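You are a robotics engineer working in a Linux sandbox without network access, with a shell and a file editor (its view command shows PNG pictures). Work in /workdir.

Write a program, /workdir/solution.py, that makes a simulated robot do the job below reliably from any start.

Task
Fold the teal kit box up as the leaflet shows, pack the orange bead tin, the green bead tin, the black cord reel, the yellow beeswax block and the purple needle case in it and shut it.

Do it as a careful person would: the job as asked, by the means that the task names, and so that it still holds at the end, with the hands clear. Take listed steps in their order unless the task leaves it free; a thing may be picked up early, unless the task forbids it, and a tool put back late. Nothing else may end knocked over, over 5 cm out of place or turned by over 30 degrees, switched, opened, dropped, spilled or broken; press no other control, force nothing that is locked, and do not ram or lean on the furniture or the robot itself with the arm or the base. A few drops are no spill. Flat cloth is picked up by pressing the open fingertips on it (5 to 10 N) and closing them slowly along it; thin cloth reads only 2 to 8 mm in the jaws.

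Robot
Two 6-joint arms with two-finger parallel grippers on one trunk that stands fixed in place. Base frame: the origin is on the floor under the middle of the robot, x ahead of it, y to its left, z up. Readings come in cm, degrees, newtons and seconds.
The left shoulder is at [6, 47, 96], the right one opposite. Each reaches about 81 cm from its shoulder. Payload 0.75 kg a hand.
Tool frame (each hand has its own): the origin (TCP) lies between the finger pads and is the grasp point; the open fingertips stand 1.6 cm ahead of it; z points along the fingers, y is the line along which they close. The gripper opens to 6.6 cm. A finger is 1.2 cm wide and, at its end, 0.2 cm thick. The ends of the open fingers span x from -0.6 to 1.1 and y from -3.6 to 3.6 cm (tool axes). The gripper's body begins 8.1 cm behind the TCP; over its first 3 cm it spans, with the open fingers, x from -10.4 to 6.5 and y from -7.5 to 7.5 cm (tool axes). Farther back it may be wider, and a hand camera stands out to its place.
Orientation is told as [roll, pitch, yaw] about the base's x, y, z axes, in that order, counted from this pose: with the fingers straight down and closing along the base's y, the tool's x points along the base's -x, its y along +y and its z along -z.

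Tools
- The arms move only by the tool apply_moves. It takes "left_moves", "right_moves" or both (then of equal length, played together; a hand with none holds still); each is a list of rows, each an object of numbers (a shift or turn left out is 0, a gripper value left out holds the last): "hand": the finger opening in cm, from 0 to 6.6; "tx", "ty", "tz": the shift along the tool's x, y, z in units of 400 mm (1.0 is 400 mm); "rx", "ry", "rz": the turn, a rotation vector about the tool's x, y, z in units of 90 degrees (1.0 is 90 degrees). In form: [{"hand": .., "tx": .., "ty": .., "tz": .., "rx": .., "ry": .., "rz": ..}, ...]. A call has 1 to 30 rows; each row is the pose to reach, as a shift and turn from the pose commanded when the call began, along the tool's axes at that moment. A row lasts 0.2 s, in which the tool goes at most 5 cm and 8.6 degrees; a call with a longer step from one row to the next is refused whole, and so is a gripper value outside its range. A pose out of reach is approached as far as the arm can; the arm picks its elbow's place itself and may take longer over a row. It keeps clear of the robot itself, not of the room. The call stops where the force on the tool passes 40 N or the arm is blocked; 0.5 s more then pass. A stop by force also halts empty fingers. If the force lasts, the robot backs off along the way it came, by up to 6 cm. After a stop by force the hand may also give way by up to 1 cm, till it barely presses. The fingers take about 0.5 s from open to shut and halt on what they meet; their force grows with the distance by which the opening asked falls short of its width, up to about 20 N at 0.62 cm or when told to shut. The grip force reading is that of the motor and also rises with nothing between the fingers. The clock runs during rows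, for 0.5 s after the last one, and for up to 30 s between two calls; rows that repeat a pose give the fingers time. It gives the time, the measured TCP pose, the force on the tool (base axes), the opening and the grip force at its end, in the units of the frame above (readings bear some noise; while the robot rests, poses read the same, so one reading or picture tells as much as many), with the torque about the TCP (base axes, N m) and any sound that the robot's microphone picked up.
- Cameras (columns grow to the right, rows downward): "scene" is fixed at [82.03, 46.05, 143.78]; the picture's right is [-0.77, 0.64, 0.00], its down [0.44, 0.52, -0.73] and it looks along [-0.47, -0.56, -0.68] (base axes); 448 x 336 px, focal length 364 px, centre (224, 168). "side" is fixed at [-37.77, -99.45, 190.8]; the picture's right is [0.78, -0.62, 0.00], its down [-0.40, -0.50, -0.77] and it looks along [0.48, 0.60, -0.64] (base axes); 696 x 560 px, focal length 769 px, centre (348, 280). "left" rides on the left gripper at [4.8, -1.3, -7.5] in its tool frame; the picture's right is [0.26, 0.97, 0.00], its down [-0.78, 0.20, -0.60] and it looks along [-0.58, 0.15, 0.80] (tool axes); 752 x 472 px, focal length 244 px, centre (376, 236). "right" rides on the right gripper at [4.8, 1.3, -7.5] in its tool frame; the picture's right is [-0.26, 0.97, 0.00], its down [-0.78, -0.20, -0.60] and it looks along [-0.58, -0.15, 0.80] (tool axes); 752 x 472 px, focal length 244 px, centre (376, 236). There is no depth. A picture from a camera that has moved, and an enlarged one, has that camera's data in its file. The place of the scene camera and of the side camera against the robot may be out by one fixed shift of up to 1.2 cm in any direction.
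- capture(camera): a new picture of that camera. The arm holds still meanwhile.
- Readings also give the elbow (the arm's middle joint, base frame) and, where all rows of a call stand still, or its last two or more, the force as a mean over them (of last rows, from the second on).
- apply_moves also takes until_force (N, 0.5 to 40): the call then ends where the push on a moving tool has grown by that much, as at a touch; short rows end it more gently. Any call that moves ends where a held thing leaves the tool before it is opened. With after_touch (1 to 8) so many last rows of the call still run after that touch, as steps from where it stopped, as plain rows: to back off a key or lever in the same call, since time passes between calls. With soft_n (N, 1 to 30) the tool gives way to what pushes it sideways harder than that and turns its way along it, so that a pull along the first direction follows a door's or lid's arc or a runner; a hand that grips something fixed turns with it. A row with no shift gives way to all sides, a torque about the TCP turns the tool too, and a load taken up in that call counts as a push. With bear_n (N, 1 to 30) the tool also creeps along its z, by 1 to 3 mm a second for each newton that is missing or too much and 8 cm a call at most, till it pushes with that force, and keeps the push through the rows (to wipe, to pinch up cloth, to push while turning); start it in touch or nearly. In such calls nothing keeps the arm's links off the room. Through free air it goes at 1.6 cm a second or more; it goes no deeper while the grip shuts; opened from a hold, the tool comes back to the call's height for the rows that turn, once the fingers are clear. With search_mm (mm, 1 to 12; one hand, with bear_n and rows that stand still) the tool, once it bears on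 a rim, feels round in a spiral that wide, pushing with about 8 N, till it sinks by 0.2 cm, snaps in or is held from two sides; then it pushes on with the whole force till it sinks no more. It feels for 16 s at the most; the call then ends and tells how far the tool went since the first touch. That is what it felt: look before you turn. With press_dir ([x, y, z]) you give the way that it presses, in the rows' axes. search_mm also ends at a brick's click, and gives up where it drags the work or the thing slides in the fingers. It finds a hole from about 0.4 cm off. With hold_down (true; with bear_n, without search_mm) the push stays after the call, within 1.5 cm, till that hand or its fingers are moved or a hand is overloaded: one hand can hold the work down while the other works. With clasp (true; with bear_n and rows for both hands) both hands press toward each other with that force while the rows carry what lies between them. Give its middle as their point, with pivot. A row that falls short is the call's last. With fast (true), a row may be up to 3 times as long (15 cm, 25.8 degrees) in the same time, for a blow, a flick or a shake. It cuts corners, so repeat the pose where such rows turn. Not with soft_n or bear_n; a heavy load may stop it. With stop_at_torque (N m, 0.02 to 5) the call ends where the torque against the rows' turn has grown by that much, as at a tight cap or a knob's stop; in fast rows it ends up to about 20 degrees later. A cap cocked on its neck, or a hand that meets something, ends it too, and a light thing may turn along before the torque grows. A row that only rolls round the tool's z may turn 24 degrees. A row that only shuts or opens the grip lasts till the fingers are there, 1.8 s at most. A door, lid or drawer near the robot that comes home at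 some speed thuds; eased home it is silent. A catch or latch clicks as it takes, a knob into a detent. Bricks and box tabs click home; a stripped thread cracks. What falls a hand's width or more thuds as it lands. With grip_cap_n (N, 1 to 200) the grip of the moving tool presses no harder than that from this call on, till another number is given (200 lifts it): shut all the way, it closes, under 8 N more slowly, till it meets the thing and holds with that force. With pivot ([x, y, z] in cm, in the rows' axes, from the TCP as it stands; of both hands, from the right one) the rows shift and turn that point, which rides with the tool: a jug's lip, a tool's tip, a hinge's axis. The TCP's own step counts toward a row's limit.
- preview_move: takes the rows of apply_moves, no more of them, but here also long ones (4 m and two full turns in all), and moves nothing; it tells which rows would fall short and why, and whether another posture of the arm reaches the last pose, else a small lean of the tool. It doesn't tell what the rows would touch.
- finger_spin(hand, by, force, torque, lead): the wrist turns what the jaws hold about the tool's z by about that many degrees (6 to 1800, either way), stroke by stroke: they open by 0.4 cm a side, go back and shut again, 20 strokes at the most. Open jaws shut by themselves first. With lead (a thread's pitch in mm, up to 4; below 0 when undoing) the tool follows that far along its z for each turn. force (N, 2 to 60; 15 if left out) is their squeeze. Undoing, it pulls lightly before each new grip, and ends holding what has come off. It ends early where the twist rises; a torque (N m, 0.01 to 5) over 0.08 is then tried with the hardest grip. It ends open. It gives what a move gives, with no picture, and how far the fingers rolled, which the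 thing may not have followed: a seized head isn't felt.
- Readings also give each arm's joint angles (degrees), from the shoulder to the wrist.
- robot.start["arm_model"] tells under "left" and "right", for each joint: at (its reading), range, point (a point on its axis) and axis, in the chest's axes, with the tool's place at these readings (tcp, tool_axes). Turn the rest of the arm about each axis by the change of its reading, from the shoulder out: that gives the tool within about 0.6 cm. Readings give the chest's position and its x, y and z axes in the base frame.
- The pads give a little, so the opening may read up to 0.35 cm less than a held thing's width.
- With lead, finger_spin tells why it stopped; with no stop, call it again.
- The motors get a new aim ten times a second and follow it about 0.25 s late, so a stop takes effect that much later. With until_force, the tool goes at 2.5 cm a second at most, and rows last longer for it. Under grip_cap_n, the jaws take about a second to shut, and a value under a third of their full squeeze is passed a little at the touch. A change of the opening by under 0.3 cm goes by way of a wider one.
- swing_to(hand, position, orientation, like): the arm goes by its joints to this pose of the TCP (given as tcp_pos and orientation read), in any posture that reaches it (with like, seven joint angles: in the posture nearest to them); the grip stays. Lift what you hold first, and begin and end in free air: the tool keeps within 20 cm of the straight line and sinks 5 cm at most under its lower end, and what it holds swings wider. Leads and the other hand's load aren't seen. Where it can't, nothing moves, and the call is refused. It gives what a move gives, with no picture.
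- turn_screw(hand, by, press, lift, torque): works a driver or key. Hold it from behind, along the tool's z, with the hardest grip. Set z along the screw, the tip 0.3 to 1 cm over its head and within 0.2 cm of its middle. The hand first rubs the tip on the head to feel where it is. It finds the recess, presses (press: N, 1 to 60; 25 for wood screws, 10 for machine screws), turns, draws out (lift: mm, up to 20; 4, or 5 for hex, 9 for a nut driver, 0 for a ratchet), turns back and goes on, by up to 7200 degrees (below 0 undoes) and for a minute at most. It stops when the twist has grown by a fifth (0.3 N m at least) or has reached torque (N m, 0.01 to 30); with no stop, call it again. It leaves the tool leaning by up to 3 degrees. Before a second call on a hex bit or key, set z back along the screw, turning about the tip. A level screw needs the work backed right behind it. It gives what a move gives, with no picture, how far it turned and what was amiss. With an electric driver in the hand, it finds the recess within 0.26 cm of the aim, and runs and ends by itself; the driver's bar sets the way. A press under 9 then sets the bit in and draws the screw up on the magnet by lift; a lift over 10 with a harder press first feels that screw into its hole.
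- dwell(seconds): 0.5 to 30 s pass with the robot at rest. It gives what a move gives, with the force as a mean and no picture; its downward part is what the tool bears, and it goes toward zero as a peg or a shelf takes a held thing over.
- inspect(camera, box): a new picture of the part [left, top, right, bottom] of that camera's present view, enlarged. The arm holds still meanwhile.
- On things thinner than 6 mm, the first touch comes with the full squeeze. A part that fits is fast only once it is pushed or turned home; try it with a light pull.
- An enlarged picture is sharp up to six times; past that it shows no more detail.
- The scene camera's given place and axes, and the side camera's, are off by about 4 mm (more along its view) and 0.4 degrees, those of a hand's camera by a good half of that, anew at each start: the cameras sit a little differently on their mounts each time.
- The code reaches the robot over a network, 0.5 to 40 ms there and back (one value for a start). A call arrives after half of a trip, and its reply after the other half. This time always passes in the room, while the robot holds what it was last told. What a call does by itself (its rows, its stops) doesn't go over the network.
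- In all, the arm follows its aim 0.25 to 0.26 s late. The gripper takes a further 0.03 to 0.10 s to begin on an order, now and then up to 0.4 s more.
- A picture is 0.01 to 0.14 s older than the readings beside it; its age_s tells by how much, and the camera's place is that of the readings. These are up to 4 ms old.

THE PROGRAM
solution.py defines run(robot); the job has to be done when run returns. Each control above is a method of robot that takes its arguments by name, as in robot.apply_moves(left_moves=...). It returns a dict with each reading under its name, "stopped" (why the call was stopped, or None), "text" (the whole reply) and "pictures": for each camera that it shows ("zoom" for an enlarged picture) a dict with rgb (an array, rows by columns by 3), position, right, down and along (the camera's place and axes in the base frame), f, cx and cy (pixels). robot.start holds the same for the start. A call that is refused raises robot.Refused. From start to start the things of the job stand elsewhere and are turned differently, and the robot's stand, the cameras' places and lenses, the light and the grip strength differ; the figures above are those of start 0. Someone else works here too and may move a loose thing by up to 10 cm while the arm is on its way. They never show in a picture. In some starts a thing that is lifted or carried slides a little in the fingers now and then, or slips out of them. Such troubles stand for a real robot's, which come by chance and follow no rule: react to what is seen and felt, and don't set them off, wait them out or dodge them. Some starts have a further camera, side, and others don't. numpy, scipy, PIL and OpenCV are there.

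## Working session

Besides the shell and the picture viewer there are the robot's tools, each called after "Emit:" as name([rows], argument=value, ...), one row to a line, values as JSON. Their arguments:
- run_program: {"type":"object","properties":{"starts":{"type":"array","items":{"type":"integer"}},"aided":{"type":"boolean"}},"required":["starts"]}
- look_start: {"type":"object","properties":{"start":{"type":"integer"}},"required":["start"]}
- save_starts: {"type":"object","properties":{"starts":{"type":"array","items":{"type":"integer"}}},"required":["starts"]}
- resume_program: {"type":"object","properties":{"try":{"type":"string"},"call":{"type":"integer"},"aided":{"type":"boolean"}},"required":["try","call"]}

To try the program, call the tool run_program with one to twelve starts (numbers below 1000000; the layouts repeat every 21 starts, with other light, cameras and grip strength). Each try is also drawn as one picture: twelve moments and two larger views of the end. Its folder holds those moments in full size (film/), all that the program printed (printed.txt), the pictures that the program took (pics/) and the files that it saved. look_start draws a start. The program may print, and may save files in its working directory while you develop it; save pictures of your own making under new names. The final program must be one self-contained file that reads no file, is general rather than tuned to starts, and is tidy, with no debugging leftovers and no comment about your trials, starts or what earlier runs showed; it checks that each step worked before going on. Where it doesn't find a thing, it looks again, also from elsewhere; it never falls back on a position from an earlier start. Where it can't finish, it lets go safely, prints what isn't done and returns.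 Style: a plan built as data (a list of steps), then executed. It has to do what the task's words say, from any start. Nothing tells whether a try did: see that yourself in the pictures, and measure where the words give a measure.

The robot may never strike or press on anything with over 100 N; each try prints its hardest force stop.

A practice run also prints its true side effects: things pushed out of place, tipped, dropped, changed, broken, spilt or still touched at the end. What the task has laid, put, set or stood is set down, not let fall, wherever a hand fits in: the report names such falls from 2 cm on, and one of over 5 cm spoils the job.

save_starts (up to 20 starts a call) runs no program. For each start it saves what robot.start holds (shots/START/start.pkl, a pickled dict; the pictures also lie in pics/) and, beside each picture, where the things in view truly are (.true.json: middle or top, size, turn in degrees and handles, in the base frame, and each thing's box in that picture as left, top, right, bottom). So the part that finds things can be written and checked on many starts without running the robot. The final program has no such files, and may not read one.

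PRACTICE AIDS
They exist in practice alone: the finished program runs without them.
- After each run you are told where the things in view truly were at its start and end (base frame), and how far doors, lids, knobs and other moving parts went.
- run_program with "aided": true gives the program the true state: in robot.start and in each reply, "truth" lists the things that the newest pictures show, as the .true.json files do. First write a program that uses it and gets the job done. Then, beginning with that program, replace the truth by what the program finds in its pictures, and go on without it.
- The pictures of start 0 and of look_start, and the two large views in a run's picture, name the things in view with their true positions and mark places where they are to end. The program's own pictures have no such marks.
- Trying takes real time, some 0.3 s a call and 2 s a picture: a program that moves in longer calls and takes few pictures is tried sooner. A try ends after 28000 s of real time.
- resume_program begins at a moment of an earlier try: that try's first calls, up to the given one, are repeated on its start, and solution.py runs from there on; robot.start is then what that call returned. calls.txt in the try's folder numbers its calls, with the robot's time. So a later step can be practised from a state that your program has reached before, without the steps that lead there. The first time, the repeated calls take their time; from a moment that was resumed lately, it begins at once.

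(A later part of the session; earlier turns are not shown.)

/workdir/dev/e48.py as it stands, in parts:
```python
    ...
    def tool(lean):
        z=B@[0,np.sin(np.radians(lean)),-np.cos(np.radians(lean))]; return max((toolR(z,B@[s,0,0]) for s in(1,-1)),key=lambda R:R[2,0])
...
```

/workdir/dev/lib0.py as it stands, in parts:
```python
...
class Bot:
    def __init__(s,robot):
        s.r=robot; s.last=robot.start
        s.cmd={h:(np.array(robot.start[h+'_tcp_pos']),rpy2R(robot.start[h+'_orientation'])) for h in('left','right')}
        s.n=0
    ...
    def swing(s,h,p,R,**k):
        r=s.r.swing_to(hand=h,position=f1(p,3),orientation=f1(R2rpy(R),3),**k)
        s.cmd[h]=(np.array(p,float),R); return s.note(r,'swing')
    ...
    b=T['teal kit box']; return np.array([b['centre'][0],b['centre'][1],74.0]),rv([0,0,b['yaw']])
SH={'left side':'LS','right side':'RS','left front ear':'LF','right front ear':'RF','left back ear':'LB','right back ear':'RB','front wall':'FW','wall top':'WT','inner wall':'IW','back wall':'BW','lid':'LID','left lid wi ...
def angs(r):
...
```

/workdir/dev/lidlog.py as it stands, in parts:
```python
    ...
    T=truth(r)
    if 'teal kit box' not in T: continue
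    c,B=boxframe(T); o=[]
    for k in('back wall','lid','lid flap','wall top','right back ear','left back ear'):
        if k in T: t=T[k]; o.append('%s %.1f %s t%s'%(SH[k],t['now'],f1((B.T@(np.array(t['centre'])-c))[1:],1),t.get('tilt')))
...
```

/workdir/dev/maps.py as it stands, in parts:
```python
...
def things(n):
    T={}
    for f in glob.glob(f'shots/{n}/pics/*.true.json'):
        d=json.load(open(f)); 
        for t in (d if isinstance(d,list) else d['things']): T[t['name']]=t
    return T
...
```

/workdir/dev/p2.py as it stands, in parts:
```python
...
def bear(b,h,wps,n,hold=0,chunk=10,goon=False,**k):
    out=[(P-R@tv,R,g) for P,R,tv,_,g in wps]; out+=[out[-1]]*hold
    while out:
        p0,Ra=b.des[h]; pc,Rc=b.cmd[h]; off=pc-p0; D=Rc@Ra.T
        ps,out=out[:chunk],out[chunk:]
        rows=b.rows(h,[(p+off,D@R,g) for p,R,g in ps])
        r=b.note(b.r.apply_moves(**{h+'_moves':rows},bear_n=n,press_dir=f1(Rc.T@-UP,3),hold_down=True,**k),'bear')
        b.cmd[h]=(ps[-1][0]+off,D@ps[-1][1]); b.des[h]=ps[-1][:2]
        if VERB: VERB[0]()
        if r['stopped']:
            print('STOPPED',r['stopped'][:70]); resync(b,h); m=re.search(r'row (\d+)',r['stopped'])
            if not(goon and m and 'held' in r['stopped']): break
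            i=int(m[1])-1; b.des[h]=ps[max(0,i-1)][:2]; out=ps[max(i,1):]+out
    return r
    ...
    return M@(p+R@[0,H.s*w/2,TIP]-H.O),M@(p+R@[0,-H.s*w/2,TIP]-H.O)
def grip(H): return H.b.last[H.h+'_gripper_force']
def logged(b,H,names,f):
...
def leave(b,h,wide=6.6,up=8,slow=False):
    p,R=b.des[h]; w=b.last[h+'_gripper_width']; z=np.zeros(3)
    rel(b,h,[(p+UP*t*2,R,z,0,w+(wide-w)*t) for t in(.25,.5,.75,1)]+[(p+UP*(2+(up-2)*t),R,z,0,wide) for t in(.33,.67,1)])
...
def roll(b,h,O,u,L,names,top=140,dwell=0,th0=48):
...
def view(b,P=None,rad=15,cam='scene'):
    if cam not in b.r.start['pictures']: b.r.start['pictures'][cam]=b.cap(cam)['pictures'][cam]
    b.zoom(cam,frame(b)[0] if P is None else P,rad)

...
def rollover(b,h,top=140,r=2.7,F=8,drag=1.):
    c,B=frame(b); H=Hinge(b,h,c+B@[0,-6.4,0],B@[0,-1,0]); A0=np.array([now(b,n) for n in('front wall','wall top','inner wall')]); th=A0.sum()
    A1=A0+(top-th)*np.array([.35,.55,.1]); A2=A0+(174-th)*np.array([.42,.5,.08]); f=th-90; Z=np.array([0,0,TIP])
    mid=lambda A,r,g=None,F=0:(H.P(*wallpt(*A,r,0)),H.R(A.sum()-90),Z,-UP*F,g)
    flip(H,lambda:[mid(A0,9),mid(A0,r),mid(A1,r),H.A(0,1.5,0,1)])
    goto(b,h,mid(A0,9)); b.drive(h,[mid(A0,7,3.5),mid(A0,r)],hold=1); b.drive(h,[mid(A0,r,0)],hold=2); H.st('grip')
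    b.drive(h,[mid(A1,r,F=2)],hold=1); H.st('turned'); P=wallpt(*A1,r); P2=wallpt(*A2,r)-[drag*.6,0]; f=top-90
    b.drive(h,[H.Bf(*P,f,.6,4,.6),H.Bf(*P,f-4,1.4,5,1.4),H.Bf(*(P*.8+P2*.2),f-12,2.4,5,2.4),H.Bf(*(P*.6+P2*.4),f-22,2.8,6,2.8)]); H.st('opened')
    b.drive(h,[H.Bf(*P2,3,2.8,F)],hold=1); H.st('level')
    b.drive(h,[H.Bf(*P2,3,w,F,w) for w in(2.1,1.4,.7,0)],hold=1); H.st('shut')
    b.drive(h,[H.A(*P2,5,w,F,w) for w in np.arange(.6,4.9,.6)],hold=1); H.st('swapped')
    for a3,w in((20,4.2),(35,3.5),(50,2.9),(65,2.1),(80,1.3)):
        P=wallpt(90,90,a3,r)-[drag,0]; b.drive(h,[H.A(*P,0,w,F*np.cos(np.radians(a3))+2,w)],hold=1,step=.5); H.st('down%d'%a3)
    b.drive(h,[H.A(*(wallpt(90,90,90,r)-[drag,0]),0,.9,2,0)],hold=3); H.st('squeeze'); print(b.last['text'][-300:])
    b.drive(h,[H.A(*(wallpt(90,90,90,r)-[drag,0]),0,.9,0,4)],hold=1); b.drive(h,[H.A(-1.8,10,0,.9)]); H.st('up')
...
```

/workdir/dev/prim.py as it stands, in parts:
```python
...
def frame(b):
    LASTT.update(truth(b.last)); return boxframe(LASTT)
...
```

```bash
mkdir -p /workdir/src; cd /workdir/src; cat > a_core.py <<'E'
"""Folds a flat mailer box, packs five things in it and shuts it.

The left hand folds; the right hand steadies the box and fetches far things. A model of the
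box (its place and the angle of every crease) is fitted to the hand cameras' pictures after
each step, and a step is repeated until the model shows that it is done.
Lengths are in cm, angles in degrees (joint angles in radians), forces in newtons.
"""
import re
from typing import NamedTuple

import cv2
import numpy as np
from scipy import ndimage, sparse
from scipy.sparse import csgraph
from scipy.spatial.transform import Rotation

# ---------------------------------------------------------------- geometry

TABLE = 74.0
CARD = 0.28
X, Y, UP = np.eye(3)
ZERO = np.zeros(3)
norm = np.linalg.norm


class Trouble(Exception):
    """A step can't be carried out as things stand."""


def sin(angle):
    return np.sin(np.radians(angle))


def cos(angle):
    return np.cos(np.radians(angle))


def heading(angle):
    return np.array([cos(angle), sin(angle)])


def bearing(vector):
    return np.degrees(np.arctan2(vector[1], vector[0]))


def wrap(angle, half=180.0):
    return (angle + half) % (2 * half) - half


def turn(vector):
    """Rotation matrices of rotation vectors in degrees."""
    return Rotation.from_rotvec(np.radians(vector)).as_matrix()


def turn_between(first, second):
    """The rotation vector, in the first frame's axes, that leads to the second."""
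    return np.degrees(Rotation.from_matrix(first.T @ second).as_rotvec())


def aim_tool(along, closing):
    """Tool axes with the fingers along one direction, closing along another."""
    z = along / norm(along)
    y = closing - z * (closing @ z)
    y = y / norm(y)
    return np.column_stack([np.cross(y, z), y, z])


def place_frame(place):
    """Origin and axes of a frame that lies on the table at (x, y, yaw)."""
    return np.array([place[0], place[1], TABLE]), turn(UP * place[2])


# ---------------------------------------------------------------- the arms

SHOULDER = {'left': np.array([6.0, 47, 96]), 'right': np.array([6.0, -47, 96])}
UPPER_ARM = np.array([5.955, 0, 30])
FOREARM = 30.0
HAND = 19.97
FLANGE = np.array([[0, 0, 1.0], [0, 1, 0], [-1, 0, 0]])
FINGERS_DOWN = np.diag([-1.0, 1, -1])
JOINT_LOW = np.radians([-172, -101, 5, -172, 12, -172])
JOINT_HIGH = np.radians([172, 68, 175, 172, 124, 172])
JOINT_STIFFNESS = np.array([80, 160, 240, 60, 200, 10.0])
JOINT_FRICTION = np.radians([0.27, 0.79, 0.44, 0.13, 0.1, 0.32])
JOINT_SAG = np.radians([0, 0.17, 0.18, 1.1, 0.3, 0])
TIP = 1.69
TIPS = UP * TIP
WIDE = 6.6


def forward(side, q):
    """TCP, tool axes, and a point and the direction of each joint's axis."""
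    frames = [np.eye(3)]
    for axis, angle in zip((UP, Y, Y, X, Y, X), np.degrees(q) - [0, 0, 90, 0, 0, 0]):
        frames.append(frames[-1] @ turn(axis * angle))
    shoulder = SHOULDER[side]
    elbow = shoulder + frames[2] @ UPPER_ARM
    wrist = elbow + frames[3][:, 0] * FOREARM
    axes = np.array([frame[:, i] for frame, i in zip(frames, (2, 1, 1, 0, 1, 0))])
    points = np.array([shoulder, shoulder, elbow, wrist, wrist, wrist])
    return wrist + frames[6][:, 0] * HAND, frames[6] @ FLANGE, points, axes


def inverse(side, tcp, rot):
    """Joint angles and the wrist's distance from the shoulder, for one pose or many."""
    w = tcp - rot[..., 2] * HAND - SHOULDER[side]
    upper, slant = norm(UPPER_ARM), np.arctan2(UPPER_ARM[0], UPPER_ARM[2])
    stretch = norm(w, axis=-1)
    d = np.clip(stretch, 5, upper + FOREARM - 0.01)
    waist = np.arctan2(w[..., 1], w[..., 0])
    lift = (np.arctan2(norm(w[..., :2], axis=-1), w[..., 2]) - slant
            - np.arccos((upper ** 2 + d ** 2 - FOREARM ** 2) / (2 * upper * d)))
    elbow = np.pi + slant - np.arccos((upper ** 2 + FOREARM ** 2 - d ** 2) / (2 * upper * FOREARM))
    forearm = Rotation.from_euler('ZY', np.stack([waist, lift + elbow - np.pi / 2], -1)).as_matrix()
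    m = np.swapaxes(forearm, -1, -2) @ rot @ FLANGE.T
    return np.stack([waist, lift, elbow, np.arctan2(m[..., 1, 0], -m[..., 2, 0]),
                     np.arccos(np.clip(m[..., 0, 0], -1, 1)),
                     np.arctan2(m[..., 0, 1], m[..., 0, 2])], -1), stretch


class Way(NamedTuple):
    """A waypoint: the point `tip` of the tool is at `point` and pushes with `force`."""
    point: np.ndarray
    rot: np.ndarray
    tip: np.ndarray = TIPS
    grip: float = None
    force: np.ndarray = ZERO

    @property
    def tcp(self):
        return self.point - self.rot @ self.tip

    def shifted(self, by):
        return self._replace(point=self.point + by)

    def pushing(self, force):
        return self._replace(force=force)

    def opened(self, grip):
        return self._replace(grip=grip)


def between(first, last, step, angle):
    """Evenly spaced waypoints that lead from one to another."""
    start = first.tcp + first.rot @ last.tip
    spin = turn_between(first.rot, last.rot)
    count = int(np.ceil(max(norm(last.point - start) / step, norm(spin) / angle,
                            norm(last.force - first.force) / 6, 0.5)))
    return [Way(start + (last.point - start) * t, first.rot @ turn(spin * t), last.tip, last.grip,
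                first.force + (last.force - first.force) * t)
            for t in np.arange(1, count + 1) / count]


class Arm:
    """One arm, driven in true coordinates: zero errors, sag, friction and give are allowed for."""

    def __init__(self, robot, side):
        self.robot, self.side, self.reply = robot, side, robot.start
        self.signs = np.array([-1, 1, 1, -1, 1, -1]) if side == 'left' else np.ones(6)
        self.errors = np.zeros(12)  # six joint zeros, then the camera's shift and turn
        self.heard = []
        tcp, rot = self.read_pose()
        picture = robot.start['pictures'][side]
        self.mount = rot.T @ (picture['position'] - tcp), rot.T @ camera_axes(picture)
        self.take_stock()

    def read_pose(self):
        angles = self.reply[self.side + '_orientation']
        rot = Rotation.from_euler('xyz', angles, degrees=True).as_matrix() @ FINGERS_DOWN
        return np.array(self.reply[self.side + '_tcp_pos']), rot

    @property
    def joints(self):
        return inverse(self.side, *self.read_pose())[0] + self.errors[:6]

    @property
    def width(self):
        return self.reply[self.side + '_gripper_width']

    @property
    def squeeze(self):
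        return self.reply[self.side + '_gripper_force']

    def where(self, tip=TIPS):
        """The waypoint at which the tool really is."""
        tcp, rot = forward(self.side, self.joints)[:2]
        return Way(tcp + rot @ tip, rot, tip)

    def take_stock(self):
        """Starts anew from the measured pose, as the robot does after a stop."""
        self.way, self.goal, self.sent = self.where(), self.joints, Way(*self.read_pose(), ZERO)
        self.sliding, self.trim = np.zeros(6), np.zeros(6)

    def command(self, way, follow=True):
        """The pose to order so that the tool comes to rest at this waypoint."""
        q = inverse(self.side, way.tcp, way.rot)[0] + self.trim
        _, rot, points, axes = forward(self.side, q)
        torque = np.sum(axes * np.cross(way.point - points, way.force), 1) / 100
        if follow:
            self.sliding = np.clip(self.sliding + wrap(np.degrees(q - self.goal)) / 0.15, -1, 1)
            if norm(way.force) > 1:
                self.sliding[1:3] = np.clip(torque[1:3] / 0.6, -1, 1)
        self.goal = q
        masses = ((0.8, (points[1] + points[2]) / 2, 2), (0.7, 0.45 * points[2] + 0.55 * points[3], 3),
                  (0.75, points[3] + rot @ [-1, 0, 7], 6))
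        weight = sum(mass * np.sum(axes * np.cross(centre - points, -UP), 1) * (np.arange(6) < carriers)
                     for mass, centre, carriers in masses) * 0.0981
        order = (q - self.errors[:6] + JOINT_FRICTION * self.sliding - JOINT_SAG * weight
                 + torque / JOINT_STIFFNESS)
        return Way(*forward(self.side, order)[:2], ZERO, way.grip)

    def call(self, name, **arguments):
        self.reply = getattr(self.robot, name)(**arguments)
        self.heard.append(self.reply.get('heard', ''))
        return self.reply['stopped']

    def swing(self, way):
        """Goes by the joints to a waypoint in free air."""
        self.goal, self.trim = self.joints, np.zeros(6)
        order = self.command(way)
        angles = Rotation.from_matrix(order.rot @ FINGERS_DOWN).as_euler('xyz', degrees=True)
        like = np.degrees(np.insert(self.goal * self.signs, 2, 0))
        try:
            stopped = self.call('swing_to', hand=self.side, position=order.point.tolist(),
                                orientation=angles.tolist(), like=like.tolist())
        except self.robot.Refused as refusal:
            self.take_stock()
            raise Trouble(f'the {self.side} arm finds no way: {refusal}')
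        self.way, self.sent = way, order
        if stopped:
            self.take_stock()
            raise Trouble(stopped)

    def send(self, orders, **options):
        """Plays ordered poses as rows; a stop because the jaws lost touch is no mishap."""
        steps, last = [], self.sent
        for order in orders:
            steps += between(last, order, 4.7, 8.2)
            last = order
        while steps:
            rows, batch, steps = [], steps[:30], steps[30:]
            for order in batch:
                shift = self.sent.rot.T @ (order.point - self.sent.point) / 40
                spin = turn_between(self.sent.rot, order.rot) / 90
                rows.append(dict(zip(('tx', 'ty', 'tz', 'rx', 'ry', 'rz'), map(float, (*shift, *spin)))))
                if order.grip is not None:
                    rows[-1]['hand'] = float(np.clip(order.grip, 0, WIDE))
            if 'bear_n' in options:
                options.update(press_dir=(self.sent.rot.T @ -UP).tolist(), hold_down=True)
            stopped = self.call('apply_moves', **{self.side + '_moves': rows}, **options)
            self.sent = batch[-1]
            if stopped:
                row = re.search(r'row (\d+)', stopped)
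                if not (row and 'held thing' in stopped):
                    self.take_stock()
                    raise Trouble(stopped)
                self.sent, rest = Way(*self.read_pose(), ZERO), batch[int(row[1]):] + steps
                steps = between(self.sent, rest[0], 4.7, 8.2) + rest[1:] if rest else []

    def spread(self, ways, step, angle):
        path = []
        for way in ways:
            path += between(path[-1] if path else self.way, way, step, angle)
        return path

    def move(self, *ways, hold=0, step=2.5, angle=6, **options):
        """Follows waypoints in straight lines and stays for `hold` more rows."""
        path = self.spread(ways, step, angle)
        orders = [self.command(way) for way in path]
        self.way = path[-1]
        self.send(orders + orders[-1:] * hold, **options)

    def bear(self, *ways, press, pull=ZERO, hold=0, **options):
        """Follows waypoints while the robot keeps the tool pressed down with a set force."""
        before, force = self.way.force, pull - UP * press
        path = self.spread([way.pushing(before) for way in ways], 3, 6)
        path += path[-1:] * hold
        orders = []
        for i, way in enumerate(path):
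            level = self.command(way, False)
            order = self.command(way.pushing(before + (force - before) * min(1, (i + 1) / min(3, len(path)))), False)
            orders.append(order.shifted(UP * (level.point - order.point + (level.rot - order.rot) @ way.tip)[2]))
        self.way = path[-1].pushing(force)
        self.send(orders, bear_n=press, **options)
        self.sent = self.command(self.way)

    def settle(self, *ways, within=0.1, tries=3, **options):
        """Moves to a waypoint, then corrects what the readings show to be left over."""
        self.move(*ways, hold=1, **options)
        way = self.way
        for _ in range(tries):
            if norm(way.point - self.where(way.tip).point) < within:
                break
            left_over = inverse(self.side, way.tcp, way.rot)[0] - self.joints
            self.trim = np.clip(self.trim + 0.8 * left_over, -0.05, 0.05)
            self.move(way, hold=1)

    def rise(self, height):
        """Opens the hand and lifts the fingertips to this height over the table."""
        way = self.way.pushing(ZERO)
        lift = TABLE + height - min(way.point[2], self.where().point[2])
        if lift > 0:
            self.move(way.shifted(UP * min(lift, 2.5)).opened(None), way.shifted(UP * lift).opened(WIDE), step=4)

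    def wait(self, seconds):
        self.call('dwell', seconds=seconds)


def camera_axes(picture):
    axes = np.column_stack([picture['right'], picture['down'], picture['along']])
    return Rotation.from_matrix(axes).as_matrix()

E
cat > b_box.py <<'E'

# ---------------------------------------------------------------- the box model

def rectangle(half, near, far):
    return [(-half, near), (half, near), (half, far), (-half, far)]


def blank_panels():
    """name: (parent, a point of the crease, the direction away from it, outlines) in the flat blank."""
    tabs = [[(s * 3.05, -15.5), (s * 3.25, -15.8), (s * 6.45, -15.8), (s * 6.6, -15.5)] for s in (1, -1)]
    panels = {
        'base': (None, (0, 0), (0, 1), [rectangle(8.65, -6.4, 6.4)]),
        'front wall': ('base', (0, -6.4), (0, -1), [rectangle(8.8, -10.7, -6.4)]),
        'wall top': ('front wall', (0, -10.7), (0, -1), [rectangle(8.43, -11.35, -10.7)]),
        'inner wall': ('wall top', (0, -11.35), (0, -1),
                       [[(-8.15, -15.5), (8.15, -15.5), (8.42, -11.35), (-8.42, -11.35)]] + tabs),
        'back wall': ('base', (0, 6.4), (0, 1), [rectangle(8.75, 6.4, 10.75)]),
        'lid': ('back wall', (0, 10.75), (0, 1), [rectangle(8.2, 10.75, 22.55)]),
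        'flap': ('lid', (0, 22.55), (0, 1), [[(-7.8, 22.55), (7.8, 22.55), (6.6, 26.15), (-6.6, 26.15)]]),
    }
    for name, s in (('left', -1), ('right', 1)):
        for part, parent, point, away, outline in (
                ('side', 'base', (8.65, 0), (1, 0), [(8.65, -6.1), (13, -6.1), (13, 6.15), (8.65, 6.15)]),
                ('front ear', name + ' side', (10.8, -6.1), (0, -1),
                 [(8.95, -6.1), (8.95, -11.65), (11.85, -11.65), (12.85, -9.7), (12.85, -6.1)]),
                ('back ear', name + ' side', (10.8, 6.15), (0, 1),
                 [(8.95, 6.15), (8.95, 11.2), (11.8, 11.2), (12.85, 9.25), (12.85, 6.15)]),
                ('wing', 'lid', (8.2, 18), (1, 0),
                 [(8.2, 11.45), (9.4, 11.9), (10.3, 12.95), (11.75, 15.35), (11.75, 20.65), (8.2, 21.95)])):
            mirror = np.array([s, 1])
            panels[f'{name} {part}'] = (parent, mirror * point, mirror * away, [mirror * outline])
    return panels


PANELS = blank_panels()
NAMES = list(PANELS)
SLOT = {name: i + 2 for i, name in enumerate(NAMES) if i}  # a state is x, y, yaw and the creases' angles
STATE = len(NAMES) + 2


def blank_shapes():
    """Points along the card's edges, points on its faces, and the planes that bound each piece."""
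    edges, faces, planes, owners = [], [], [], []
    for i, (_, _, _, outlines) in enumerate(PANELS.values()):
        for outline in outlines:
            corners = np.array(outline, float)
            bounds = [(0, 0, 1, CARD), (0, 0, -1, 0)]
            for a, b in zip(corners, np.roll(corners, -1, 0)):
                length = norm(b - a)
                along = (b - a) / length
                out = np.array([along[1], -along[0]])
                out *= np.sign(out @ (a - corners.mean(0)))
                bounds.append((*out, 0, out @ a))
                if length > 1:
                    edges += [(i, *(a + along * t), z, *along, 0) for z in (0, CARD)
                              for t in np.linspace(0.3, length - 0.3, int(length / 0.55))]
            grid = np.mgrid[-12.6:13:1.4, -15.1:26:1.4].reshape(2, -1).T
            inside = np.all([grid @ bound[:2] < bound[3] for bound in bounds[2:]], 0)
            faces += [(i, *point, CARD / 2) for point in grid[inside]]
            planes.append(bounds + bounds[-1:] * (8 - len(bounds)))
            owners.append(i)
    return np.array(edges), np.array(faces), np.array(planes), np.array(owners)


def carried_by():
    """Entry [i, j] tells whether panel i turns with crease j."""
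    table = np.eye(len(NAMES), dtype=bool)
    for i, name in enumerate(NAMES[1:], 1):
        table[i] |= table[NAMES.index(PANELS[name][0])]
    return table


EDGES, FACES, PLANES, PLANE_PANEL = blank_shapes()
EDGE_PANEL = EDGES[:, 0].astype(int)
CARRIED = carried_by()


class Box:
    """The box in one state: where each panel, crease and edge lies."""

    def __init__(self, state):
        self.state = np.array(state, float)
        self.origin, self.axes = place_frame(self.state)
        rots, shifts, pivots, hinges = [self.axes], [self.origin], [self.origin], [UP]
        for name in NAMES[1:]:
            parent, point, away, _ = PANELS[name]
            rot, shift = rots[NAMES.index(parent)], shifts[NAMES.index(parent)]
            point = np.array([*point, CARD / 2])
            pivots.append(shift + rot @ point)
            hinges.append(rot @ [away[1], -away[0], 0])
            rots.append(turn(hinges[-1] * self[name]) @ rot)
            shifts.append(pivots[-1] - rots[-1] @ point)
        self.rots, self.shifts, self.pivots, self.hinges = map(np.array, (rots, shifts, pivots, hinges))

    def __getitem__(self, name):
        return self.state[SLOT[name]]

    def folded(self, angles):
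        state = self.state.copy()
        for name, angle in angles.items():
            state[SLOT[name]] = angle
        return Box(state)

    def moved(self, place):
        return Box([*place, *self.state[3:]])

    def at(self, x, y, z=0.0):
        return self.origin + self.axes @ [x, y, z]

    def points(self, table):
        panel = table[:, 0].astype(int)
        return np.einsum('nij,nj->ni', self.rots[panel], table[:, 1:4]) + self.shifts[panel]

    def shows_face(self, eye, rays):
        """Which rays meet a teal face first, rather than a brown edge or nothing."""
        normals = np.einsum('pij,pkj->kpi', self.rots[PLANE_PANEL], PLANES[..., :3])
        depth = PLANES[..., 3].T + np.sum(normals * (self.shifts[PLANE_PANEL] - eye), 2)
        slope = normals.astype(np.float32) @ rays.T.astype(np.float32) + np.float32(1e-9)
        reach = depth.astype(np.float32)[..., None] / slope
        entries = np.where(slope < 0, reach, np.float32(0))
        entry, leave = entries.max(0), np.where(slope > 0, reach, np.float32(1e6)).min(0)
        hit = np.where((entry < leave) & (entry > 0), entry, np.inf)
        return np.where(entries[:2].max(0) == entry, hit, np.inf).min(0) < np.minimum(hit.min(0) + 1e-4, 1e5)


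# ---------------------------------------------------------------- seeing the box

FINGER_OUTLINES = (np.array([(-9, 128), (90, 148), (303, 151), (304, 190), (186, 414), (120, 480), (-9, 480)]),
                   np.array([(456, 192), (615, 273), (760, 297), (760, 480), (495, 480), (481, 440), (439, 215)]))
HAND_LENS = 244.0, np.array([376.0, 236.0])
CAMERA_WOBBLE = np.array([0.03] * 3 + [0.0015] * 3)
ARM_DOUBT = np.array([0.04, 0.03, 0.03, 0.07, 0.07, 0.07, 0.2, 0.2, 0.25, 0.005, 0.005, 0.005])


def finger_outlines(side):
    """The open fingers' outlines in a hand camera, as slopes of the rays."""
    return [(outline - HAND_LENS[1]) / HAND_LENS[0] * [1 if side == 'left' else -1, 1] for outline in FINGER_OUTLINES]


class View:
    """A picture, and the camera's pose as far as the arm's errors are known."""

    def __init__(self, picture, arm=None):
        self.arm, self.f, self.centre = arm, picture['f'], np.array([picture['cx'], picture['cy']]) - 0.5
        self.rgb = cv2.GaussianBlur(picture['rgb'].astype(np.float32), (0, 0), 0.8)
        self.teal = self.rgb[..., 1:].mean(2) - self.rgb[..., 0]
        self.clear = np.ones(self.teal.shape, np.float32)
        self.eye, self.axes, self.wobble = np.array(picture['position']), camera_axes(picture), np.zeros(6)
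        if arm:
            cv2.fillPoly(self.clear, [np.int32(o * self.f + self.centre) for o in finger_outlines(arm.side)], 0)
            rot = self.axes @ arm.mount[1].T
            self.joints = inverse(arm.side, self.eye - rot @ arm.mount[0], rot)[0]
            self.pose_camera()
        is_teal = self.teal > 0.22 * self.rgb[..., 1] + 2
        self.card = np.where(is_teal, 1, np.where(self.rgb.max(2) < 60, 0, -1)).astype(np.float32) * self.clear

    def pose_camera(self):
        arm = self.arm
        tcp, self.tool, self.pivots, self.hinges = forward(arm.side, self.joints + arm.errors[:6])
        self.eye = tcp + self.tool @ (arm.mount[0] + arm.errors[6:9] + self.wobble[:3])
        self.axes = self.tool @ turn(np.degrees(arm.errors[9:] + self.wobble[3:])) @ arm.mount[1]

    def project(self, points):
        local = (points - self.eye) @ self.axes
        depth = np.maximum(local[..., 2], 0.1)
        return self.centre + self.f * local[..., :2] / depth[..., None], depth

    def rays(self, pixels):
        return np.concatenate([(pixels - self.centre) / self.f, np.ones_like(pixels[..., :1])], -1) @ self.axes.T

    @staticmethod
    def sample(image, pixels):
        return cv2.remap(image, np.clip(pixels, -9, 9999).astype(np.float32), None, cv2.INTER_LINEAR)

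    def match(self, box, radius, chosen=slice(None)):
        """Looks for the card's visible edges within a distance of where the model has them."""
        index = np.arange(len(EDGES))[chosen]
        points = box.points(EDGES[index])
        pixels, depth = self.project(points)
        along = self.project(points + 0.1 * np.einsum('nij,nj->ni', box.rots[EDGE_PANEL[index]], EDGES[index, 4:]))[0] - pixels
        length = norm(along, axis=1) + 1e-9
        across = along[:, ::-1] * [1, -1] / length[:, None]
        keep = (depth > 4) & (length * depth > 0.035 * self.f) & (self.sample(self.clear, pixels[None])[0] > 0.99)
        index, pixels, depth, across = index[keep], pixels[keep], depth[keep], across[keep]
        faces = box.shows_face(self.eye, self.rays(np.concatenate([pixels - 0.7 * across, pixels + 0.7 * across])))
        sign = faces[:len(index)].astype(int) - faces[len(index):]
        index, pixels, depth, across = (a[sign != 0] for a in (index, pixels, depth, across * sign[:, None]))
        if not len(index):
            return Matches(self, index, pixels, across, np.zeros(0, bool))
        span = max(2.0, radius * self.f / np.median(depth))
        steps = np.arange(-np.ceil(span) - 2, np.ceil(span) + 2.1, 0.5)
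        line = pixels[:, None] + across[:, None] * steps[:, None]
        teal, clear = self.sample(self.teal, line), self.sample(self.clear, line) > 0.99
        drop = teal[:, :-4] - teal[:, 4:]
        inner = np.pad(teal, ((0, 0), (2, 2)), 'edge')
        inner, outer = inner[:, :-8], inner[:, 8:]
        real = (inner > 8) & (inner - outer > 0.6 * (inner + 12)) & clear[:, :-4] & clear[:, 4:]
        peak = real[:, 1:-1] & (drop[:, 1:-1] >= drop[:, :-2]) & (drop[:, 1:-1] > drop[:, 2:])
        best = np.where(peak, abs(steps[3:-3]), np.inf).argmin(1)
        rows = np.arange(len(index))
        before, top, after = (drop[rows, best + k] for k in range(3))
        offset = steps[3:-3][best] + 0.25 * (before - after) / np.minimum(before - 2 * top + after, -1e-6)
        return Matches(self, index, pixels + across * offset[:, None], across, peak[rows, best])


class Matches(NamedTuple):
    """Edge points that a view should show, where they were seen, and which were found at all."""
    view: View
    index: np.ndarray
    pixels: np.ndarray
    across: np.ndarray
    found: np.ndarray

    def misfit(self, box):
        """Distances of the found edges from the model's, and their slopes by state and by arm error."""
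        view, index, across = self.view, self.index[self.found], self.across[self.found]
        points = box.points(EDGES[index])
        pixels, depth = view.project(points)
        error = np.sum((pixels - self.pixels[self.found]) * across, 1) * depth / view.f
        normal = np.column_stack([across, -np.sum(across * (pixels - view.centre), 1) / view.f]) @ view.axes.T

        def by_turn(pivots, hinges):
            return np.cross(points, normal) @ hinges.T - normal @ np.cross(hinges, pivots).T

        by_state = np.radians(by_turn(box.pivots, box.hinges)) * CARRIED[EDGE_PANEL[index]]
        by_arm = [by_turn(view.pivots, view.hinges), normal @ view.tool, by_turn(view.eye[None], view.tool.T)]
        return error, np.column_stack([normal[:, :2], by_state]), -np.column_stack(by_arm)


def adjust(box, matches, prior, doubt, scale, wobble=CAMERA_WOBBLE, arms=(), rounds=3):
    """Robust least squares over the box's state, each view's wobble and, if given, the arms' errors."""
    first_view = STATE + 12 * len(arms)
    sigma = np.concatenate([doubt, *[ARM_DOUBT] * len(arms), *[wobble] * len(matches)])
    for _ in range(rounds):
        now = np.concatenate([box.state - prior, *[arm.errors for arm in arms], *[m.view.wobble for m in matches]])
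        information, pull = np.diag(sigma ** -2.0), now / sigma ** 2
        for k, match in enumerate(matches):
            error, by_state, by_arm = match.misfit(box)
            slopes = np.zeros((len(error), len(sigma)))
            slopes[:, :STATE], slopes[:, first_view + 6 * k:first_view + 6 * k + 6] = by_state, by_arm[:, 6:]
            if match.view.arm in arms:
                first = STATE + 12 * arms.index(match.view.arm)
                slopes[:, first:first + 12] = by_arm
            weighted = slopes.T / (1 + (error / scale) ** 2) / max(0.12, scale) ** 2
            information += weighted @ slopes
            pull += weighted @ error
        change = -np.linalg.solve(information, pull)
        box = Box(box.state + change[:STATE])
        for k, arm in enumerate(arms):
            arm.errors = arm.errors + change[STATE + 12 * k:STATE + 12 * k + 12]
        for k, match in enumerate(matches):
            match.view.wobble = match.view.wobble + change[first_view + 6 * k:first_view + 6 * k + 6]
            match.view.pose_camera()
    return box, np.sqrt(np.diag(np.linalg.inv(information)))[:STATE]


def refine(box, views, prior, doubt, radii=(1.6, 0.8, 0.4, 0.2), **options):
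    """Draws the model onto the edges in the pictures, from coarse to fine."""
    for radius in radii:
        box, spread = adjust(box, [view.match(box, radius) for view in views], prior, doubt, radius / 3, **options)
    return box, spread


def agreement(box, views, radius=0.13, chosen=slice(None)):
    """For each panel, how many edge points are found, and how many should be."""
    matches = [view.match(box, radius, chosen) for view in views]
    panels = np.concatenate([EDGE_PANEL[m.index] for m in matches])
    found = np.concatenate([m.found for m in matches])
    return np.bincount(panels, found, len(NAMES)), np.bincount(panels, None, len(NAMES))


def merit(box, views, radius=0.13, chosen=slice(None)):
    found, due = agreement(box, views, radius, chosen)
    return found.sum() - 0.4 * due.sum()


def search(box, views, span, yaw_span=180):
    """The place near the box's where its shape best covers the teal in the pictures."""
    shape = box.moved((0, 0, 0)).points(FACES)
    place = box.state[:3]
    for reach, step, sweep, notch, thin in ((span, 2.0, yaw_span, 10.0, 3), (2.1, 0.7, 9, 3.0, 1)):
        shifts = np.mgrid[-reach:reach + 0.1:step, -reach:reach + 0.1:step].reshape(2, -1).T + place[:2]
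        yaws = place[2] + np.arange(-sweep, sweep + 1, notch)
        cover = [sum(view.sample(view.card, view.project(shape[::thin] @ turn(UP * yaw).T
                                                         + np.pad(shifts, ((0, 0), (0, 1)))[:, None])[0]).sum(1)
                     for view in views) for yaw in yaws]
        i, j = np.unravel_index(np.argmax(cover), np.shape(cover))
        place = (*shifts[j], wrap(yaws[i]))
    return box.moved(place), np.max(cover) / len(shape) / len(views)


def guess_creases(box, views, names, doubt):
    """Tries other angles for some creases and keeps the state that fits best."""
    chosen = CARRIED[EDGE_PANEL][:, [NAMES.index(name) for name in names]].any(1) & (np.arange(len(EDGES)) % 2 == 0)
    ticks = np.arange(0, 111, (5, 11, 18)[min(len(names), 3) - 1])
    trials = [box.folded(dict(zip(names, angles)))
              for angles in np.stack(np.meshgrid(*[ticks] * len(names)), -1).reshape(-1, len(names))]
    trials.sort(key=lambda trial: -merit(trial, views, 0.15 + 0.15 * len(names), chosen))
    fits = [refine(trial, views, trial.state, doubt, (0.6, 0.3, 0.2))[0] for trial in trials[:len(names) + 1]]
    return max([box] + fits, key=lambda fit: merit(fit, views))


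def fit_box(box, views, doubt):
    """The state that fits the pictures, its spread, and the share of due edges that were found."""
    prior = box.state
    fits = [refine(box, views, prior, doubt, radii)[0] for radii in ((1.6, 0.8, 0.4, 0.2), (0.5, 0.3, 0.2))]
    box = max(fits, key=lambda fit: merit(fit, views))
    groups = [['left side'], ['right side'], ['front wall', 'wall top', 'inner wall'], ['back wall', 'lid']]
    groups += [[name] for name in NAMES if name.endswith(('ear', 'wing', 'flap'))]
    for group in groups:
        found, due = agreement(box, views)
        names = [name for name in group if doubt[SLOT[name]] > 5]
        panels = [NAMES.index(name) for name in group]
        if names and any(found[i] < 0.6 * due[i] + 1 for i in panels if NAMES[i] != 'wall top'):
            box = guess_creases(box, views, names, doubt)
    box, spread = refine(box, views, box.state, doubt, (0.2,))
    found, due = agreement(box, views)
    return box, spread, found.sum() / max(due.sum(), 60)

E
cat > /workdir/dev/tv.py <<'E'
import sys,glob,json,pickle,time
exec(open('/workdir/src/a_core.py').read()); exec(open('/workdir/src/b_box.py').read())
np.set_printoptions(precision=1,suppress=True,linewidth=200)
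def load(f):
    c={k:np.array(v) for k,v in json.load(open(f[:-4]+'.json')).items()}; c['rgb']=cv2.imread(f)[:,:,::-1].copy(); c['f']=float(c['f']); return c
class Rob: pass
def mkarm(n,side):
    r=Rob(); r.start=pickle.load(open(f'/workdir/shots/{n}/start.pkl','rb')); return Arm(r,side)
def tstate(T,st):
    st=st.copy()
    for t in T:
        n=t['name'].replace('teal kit box ','').replace('lid wing','wing').replace('lid flap','flap')
        if n in SLOT: st[SLOT[n]]=t['now']
        if n=='teal kit box': st[:3]=*t['centre'][:2],t['yaw']
    return st
def draw(v,box,rad=.13):
    im=np.ascontiguousarray(v.rgb[:,:,::-1].clip(0,255).astype(np.uint8)); m=v.match(box,rad); uv=v.project(box.points(EDGES[m.index]))[0]
    for u,ok in zip(uv,m.found): cv2.circle(im,tuple(np.int32(u*16).tolist()),16,(255,255,0) if ok else (0,0,255),-1,cv2.LINE_AA,4)
    return im
E
cat > /workdir/dev/t1.py <<'E'
exec(open('/workdir/dev/tv.py').read())
arms={h:mkarm(9,h) for h in SHOULDER}
fs=[f for f in sorted(glob.glob('/workdir/runs/006_start9/pics/*.png')) if '000_' not in f]
box=Box([42,18,0]+[0]*14); ms=[]; t=time.time(); flat=np.array([20,20,30]+[.01]*14); places=[]
for f in fs:
    h=f.split('_')[-1][:-4]
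    if h not in arms: continue
    v=View(load(f),arms[h])
    b,c=search(box,[v],20 if not ms else 8,180 if not ms else 10)
    if c<.2: print('low',c); continue
    b,_=refine(b,[v],b.state,flat,(2.5,1.6,.8,.4,.2,.15),wobble=np.array([2,2,2,.06,.06,.06])); fo,du=agreement(b,[v]); print(h[0],b.state[:3],round(c,2),int(fo.sum()),du.sum(),end='; ')
    if not ms: box=b
    if fo.sum()>.6*du.sum(): ms.append(v.match(b,.15))
    v.wobble*=0; v.pose_camera()
print(time.time()-t)
for sc in (3,1,.3,.08): box,_=adjust(box,ms,box.state,flat,sc,arms=list(arms.values()))
np.set_printoptions(precision=2); print(box.state[:3],time.time()-t)
for a in arms.values(): print(np.degrees(a.errors[:6]),a.errors[6:9],np.degrees(a.errors[9:]))
W=np.array([m.view.wobble for m in ms]); print(W[:,:3].std(0),np.degrees(W[:,3:].std(0)))
E=np.concatenate([np.c_[m.index[m.found],m.misfit(box)[0]] for m in ms]); print(np.median(abs(E[:,1])),E[:,1].mean())
pickle.dump({h:a.errors for h,a in arms.items()},open('/tmp/err9.pkl','wb'))
E
python3 /workdir/dev/t1.py
```

```text
l [ 54.4   7.7 126.9] 0.31 44 122; l [48.1  9.8 94.2] 0.68 55 195; l [  60.7    8.4 -184.7] 0.38 49 180; low 0.09964139
l [39.8 10.4 10.8] 0.21 26 53; l [50.8  9.6 97.1] 0.42 42 89; l [ 38.1   7.5 -82. ] 0.56 121 154; l [ 37.7   7.3 -81.7] 0.38 54 69; l [ 38.    7.3 -81.8] 0.49 145 172; l [ 40.2   7.4 -66.1] 0.49 25 167; low 0.18185475
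l [ 38.2   7.4 -82.7] 0.34 87 109; low 0.1894211
l [ 38.    6.9 -82. ] 0.46 111 135; l [ 38.    7.4 -81.6] 0.48 129 149; low 0.08657787
l [ 40.2   6.3 -65.6] 0.43 39 138; l [ 37.7   7.4 -82.2] 0.56 116 141; l [ 37.9   7.3 -82.2] 0.28 73 73; l [ 37.9   7.4 -81.8] 0.47 92 121; l [ 37.9   7.3 -82.1] 0.5 97 132; l [ 37.9   7.2 -82.3] 0.5 154 185; r [ 36.8   7.7 -78.2] 0.53 67 97; r [ 35.9   8.1 -74.9] 0.6 97 155; r [ 45.1  10.8 -71.1] 0.62 48 176; low 0.18736193
r [ 35.1   9.  -74.1] 0.24 102 107; r [ 36.4   8.2 -78.5] 0.41 105 150; r [ 35.8   8.3 -77.7] 0.76 218 243; r [ 36.4   7.9 -78.9] 0.38 142 144; r [ 36.8   8.8 -79.1] 0.37 111 127; r [ 35.3   8.2 -78.2] 0.55 229 243; r [ 36.2   8.1 -79. ] 0.31 110 141; low 0.08859503
r [ 36.3   8.7 -78.3] 0.52 89 112; r [ 36.5   8.7 -76.3] 0.46 78 87; low 0.19672132
r [ 35.7   8.1 -77. ] 0.55 186 230; r [ 35.2   8.2 -75.5] 0.52 119 123; r [ 35.8   8.3 -77.4] 0.44 121 140; r [ 36.1   8.2 -78.6] 0.63 128 160; low 0.08705014
r [ 36.7   8.3 -78.9] 0.53 125 171; r [ 36.4   8.1 -77.9] 0.52 98 98; 7.136043071746826
[ 37.61   7.33 -82.82] 7.6409595012664795
[-0.17 -0.57  0.51 -1.22 -0.4   1.23] [ 0.01 -0.09 -0.1 ] [-0.05 -0.1   0.02]
[-2.03 -0.06 -0.39  4.53  2.86  2.61] [ 0.12 -0.08 -0.21] [0.08 0.02 0.03]
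[0.03 0.02 0.02] [0.08 0.08 0.05]
0.027934991045201335 0.008337958110680603
```

```bash
cd /workdir; cat > dev/t2.py <<'E'
exec(open('/workdir/dev/tv.py').read())
arm=mkarm(9,'left'); arm.errors=pickle.load(open('/tmp/err9.pkl','rb'))['left']; rng=np.random.default_rng(0); ims=[]
for run in ('028','034','036','040','043','050','064'):
    L=pickle.load(open(f'/workdir/runs/{run}_start9/log.pkl','rb')); caps=[l for l in L if l[1] in('cap','zoom')]
    fs=sorted(glob.glob(f'/workdir/runs/{run}_start9/pics/*.png')); fs=fs[len(fs)-len(caps):]; st=np.zeros(17); n=0
    pairs=[]
    for f,l in zip(fs,caps):
        st=tstate(l[2].get('truth',[]),st)
        if f.endswith('left.png'): pairs.append((f,st))
    for f,st in pairs[-2:]:
        v=View(load(f),arm); t=time.time(); doubt=np.array([1,1,3]+[12]*14,float); s0=st+rng.normal(0,1,17)*doubt*.6*np.r_[1,1,1,st[3:]>3]; doubt[3:][st[3:]<3]=1
        b,sp,q=fit_box(Box(s0),[v],doubt); e=b.state-st
        print(run,f[-12:-9],'%.2fs q%.2f'%(time.time()-t,q),e[:3].round(2),' '.join('%s%.0f%+.0f(%.0f)'%(''.join(w[0] for w in k.split()),st[i],e[i],sp[i]) for k,i in SLOT.items() if st[i]>3 and sp[i]<6))
        ims.append(draw(v,b))
cv2.imwrite('/tmp/m.png',np.vstack([np.hstack([ims[i][:330],ims[j][:330]]) for i,j in((1,5),(7,11))]))
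E
python3 dev/t2.py
```

```text
028 108 0.09s q0.64 [-0.3 -0.2 -0.7] ls70+0(1) lfe74+6(6) lbe76+0(1) rs10+1(1)
028 117 0.23s q0.86 [-0.3 -0.1 -0.5] ls70-3(2) lbe76-1(1) rs10-3(1)
034 271 0.24s q0.68 [-0.3 -0.3 -0.5] ls83+1(3) lfe74-53(3) lbe75+1(4) rs79+1(2) rfe80+1(2)
034 284 0.24s q0.61 [-0.2 -0.2 -0.6] ls83-6(4) lfe75-10(1) rfe80-1(1)
036 317 0.70s q0.85 [ 0.  -0.1 -0.6] fw28+6(2) wt70-37(3) iw7+31(3) lfe75+12(1) rs78-6(2) rfe80-1(1)
036 334 0.30s q0.79 [-0.3 -0.5 -0.5] fw52-2(1) lfe78+2(1) rs79+4(3) rfe80-15(3)
040 392 0.61s q0.77 [-1.2 -1.  -0.7] fw90+4(3) wt90-82(4) lfe90-3(3)
040 402 0.74s q0.96 [-1.1 -0.6 -0.2] fw89+6(0) wt81-93(2) lfe90+2(1)
043 481 0.14s q0.82 [-0.4 -0.3 -0.6] rs89-0(1) rbe71+0(1) rw103+0(1)
043 487 0.49s q0.87 [-0.3 -0.3 -0.2] fw89-1(1) rs89-0(1) rfe90-19(4) rbe71+0(1)
050 722 0.88s q0.89 [-0.3  0.3 -0.2] fw89-8(2) bw91+6(1) l26-7(1) f97-2(1) lbe90-8(4) rs88+0(2) rbe85+3(5)
050 750 0.83s q0.68 [-0.4 -0.4 -1. ] fw89+23(6) bw33-16(2) l7+6(3) f97-2(1) rs89-5(1) rbe85-11(1) rw102-0(1)
064 738 0.55s q0.68 [ 0.1 -0.5 -0.2] fw89+2(1) wt95-71(4) iw84+10(5) bw25-12(3) ls90-7(1) lfe90-5(2) lbe84+1(1) rs90+7(1) rbe85-1(1)
064 778 0.62s q0.68 [-0.4 -0.5 -0.7] fw89+2(0) wt95-81(2) iw84+1(4) bw14+12(2) ls90-2(1) lfe90-3(1) lbe84-4(1) lw88-3(1) rs90+2(1) rfe90+2(1) rbe85-8(3)
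```

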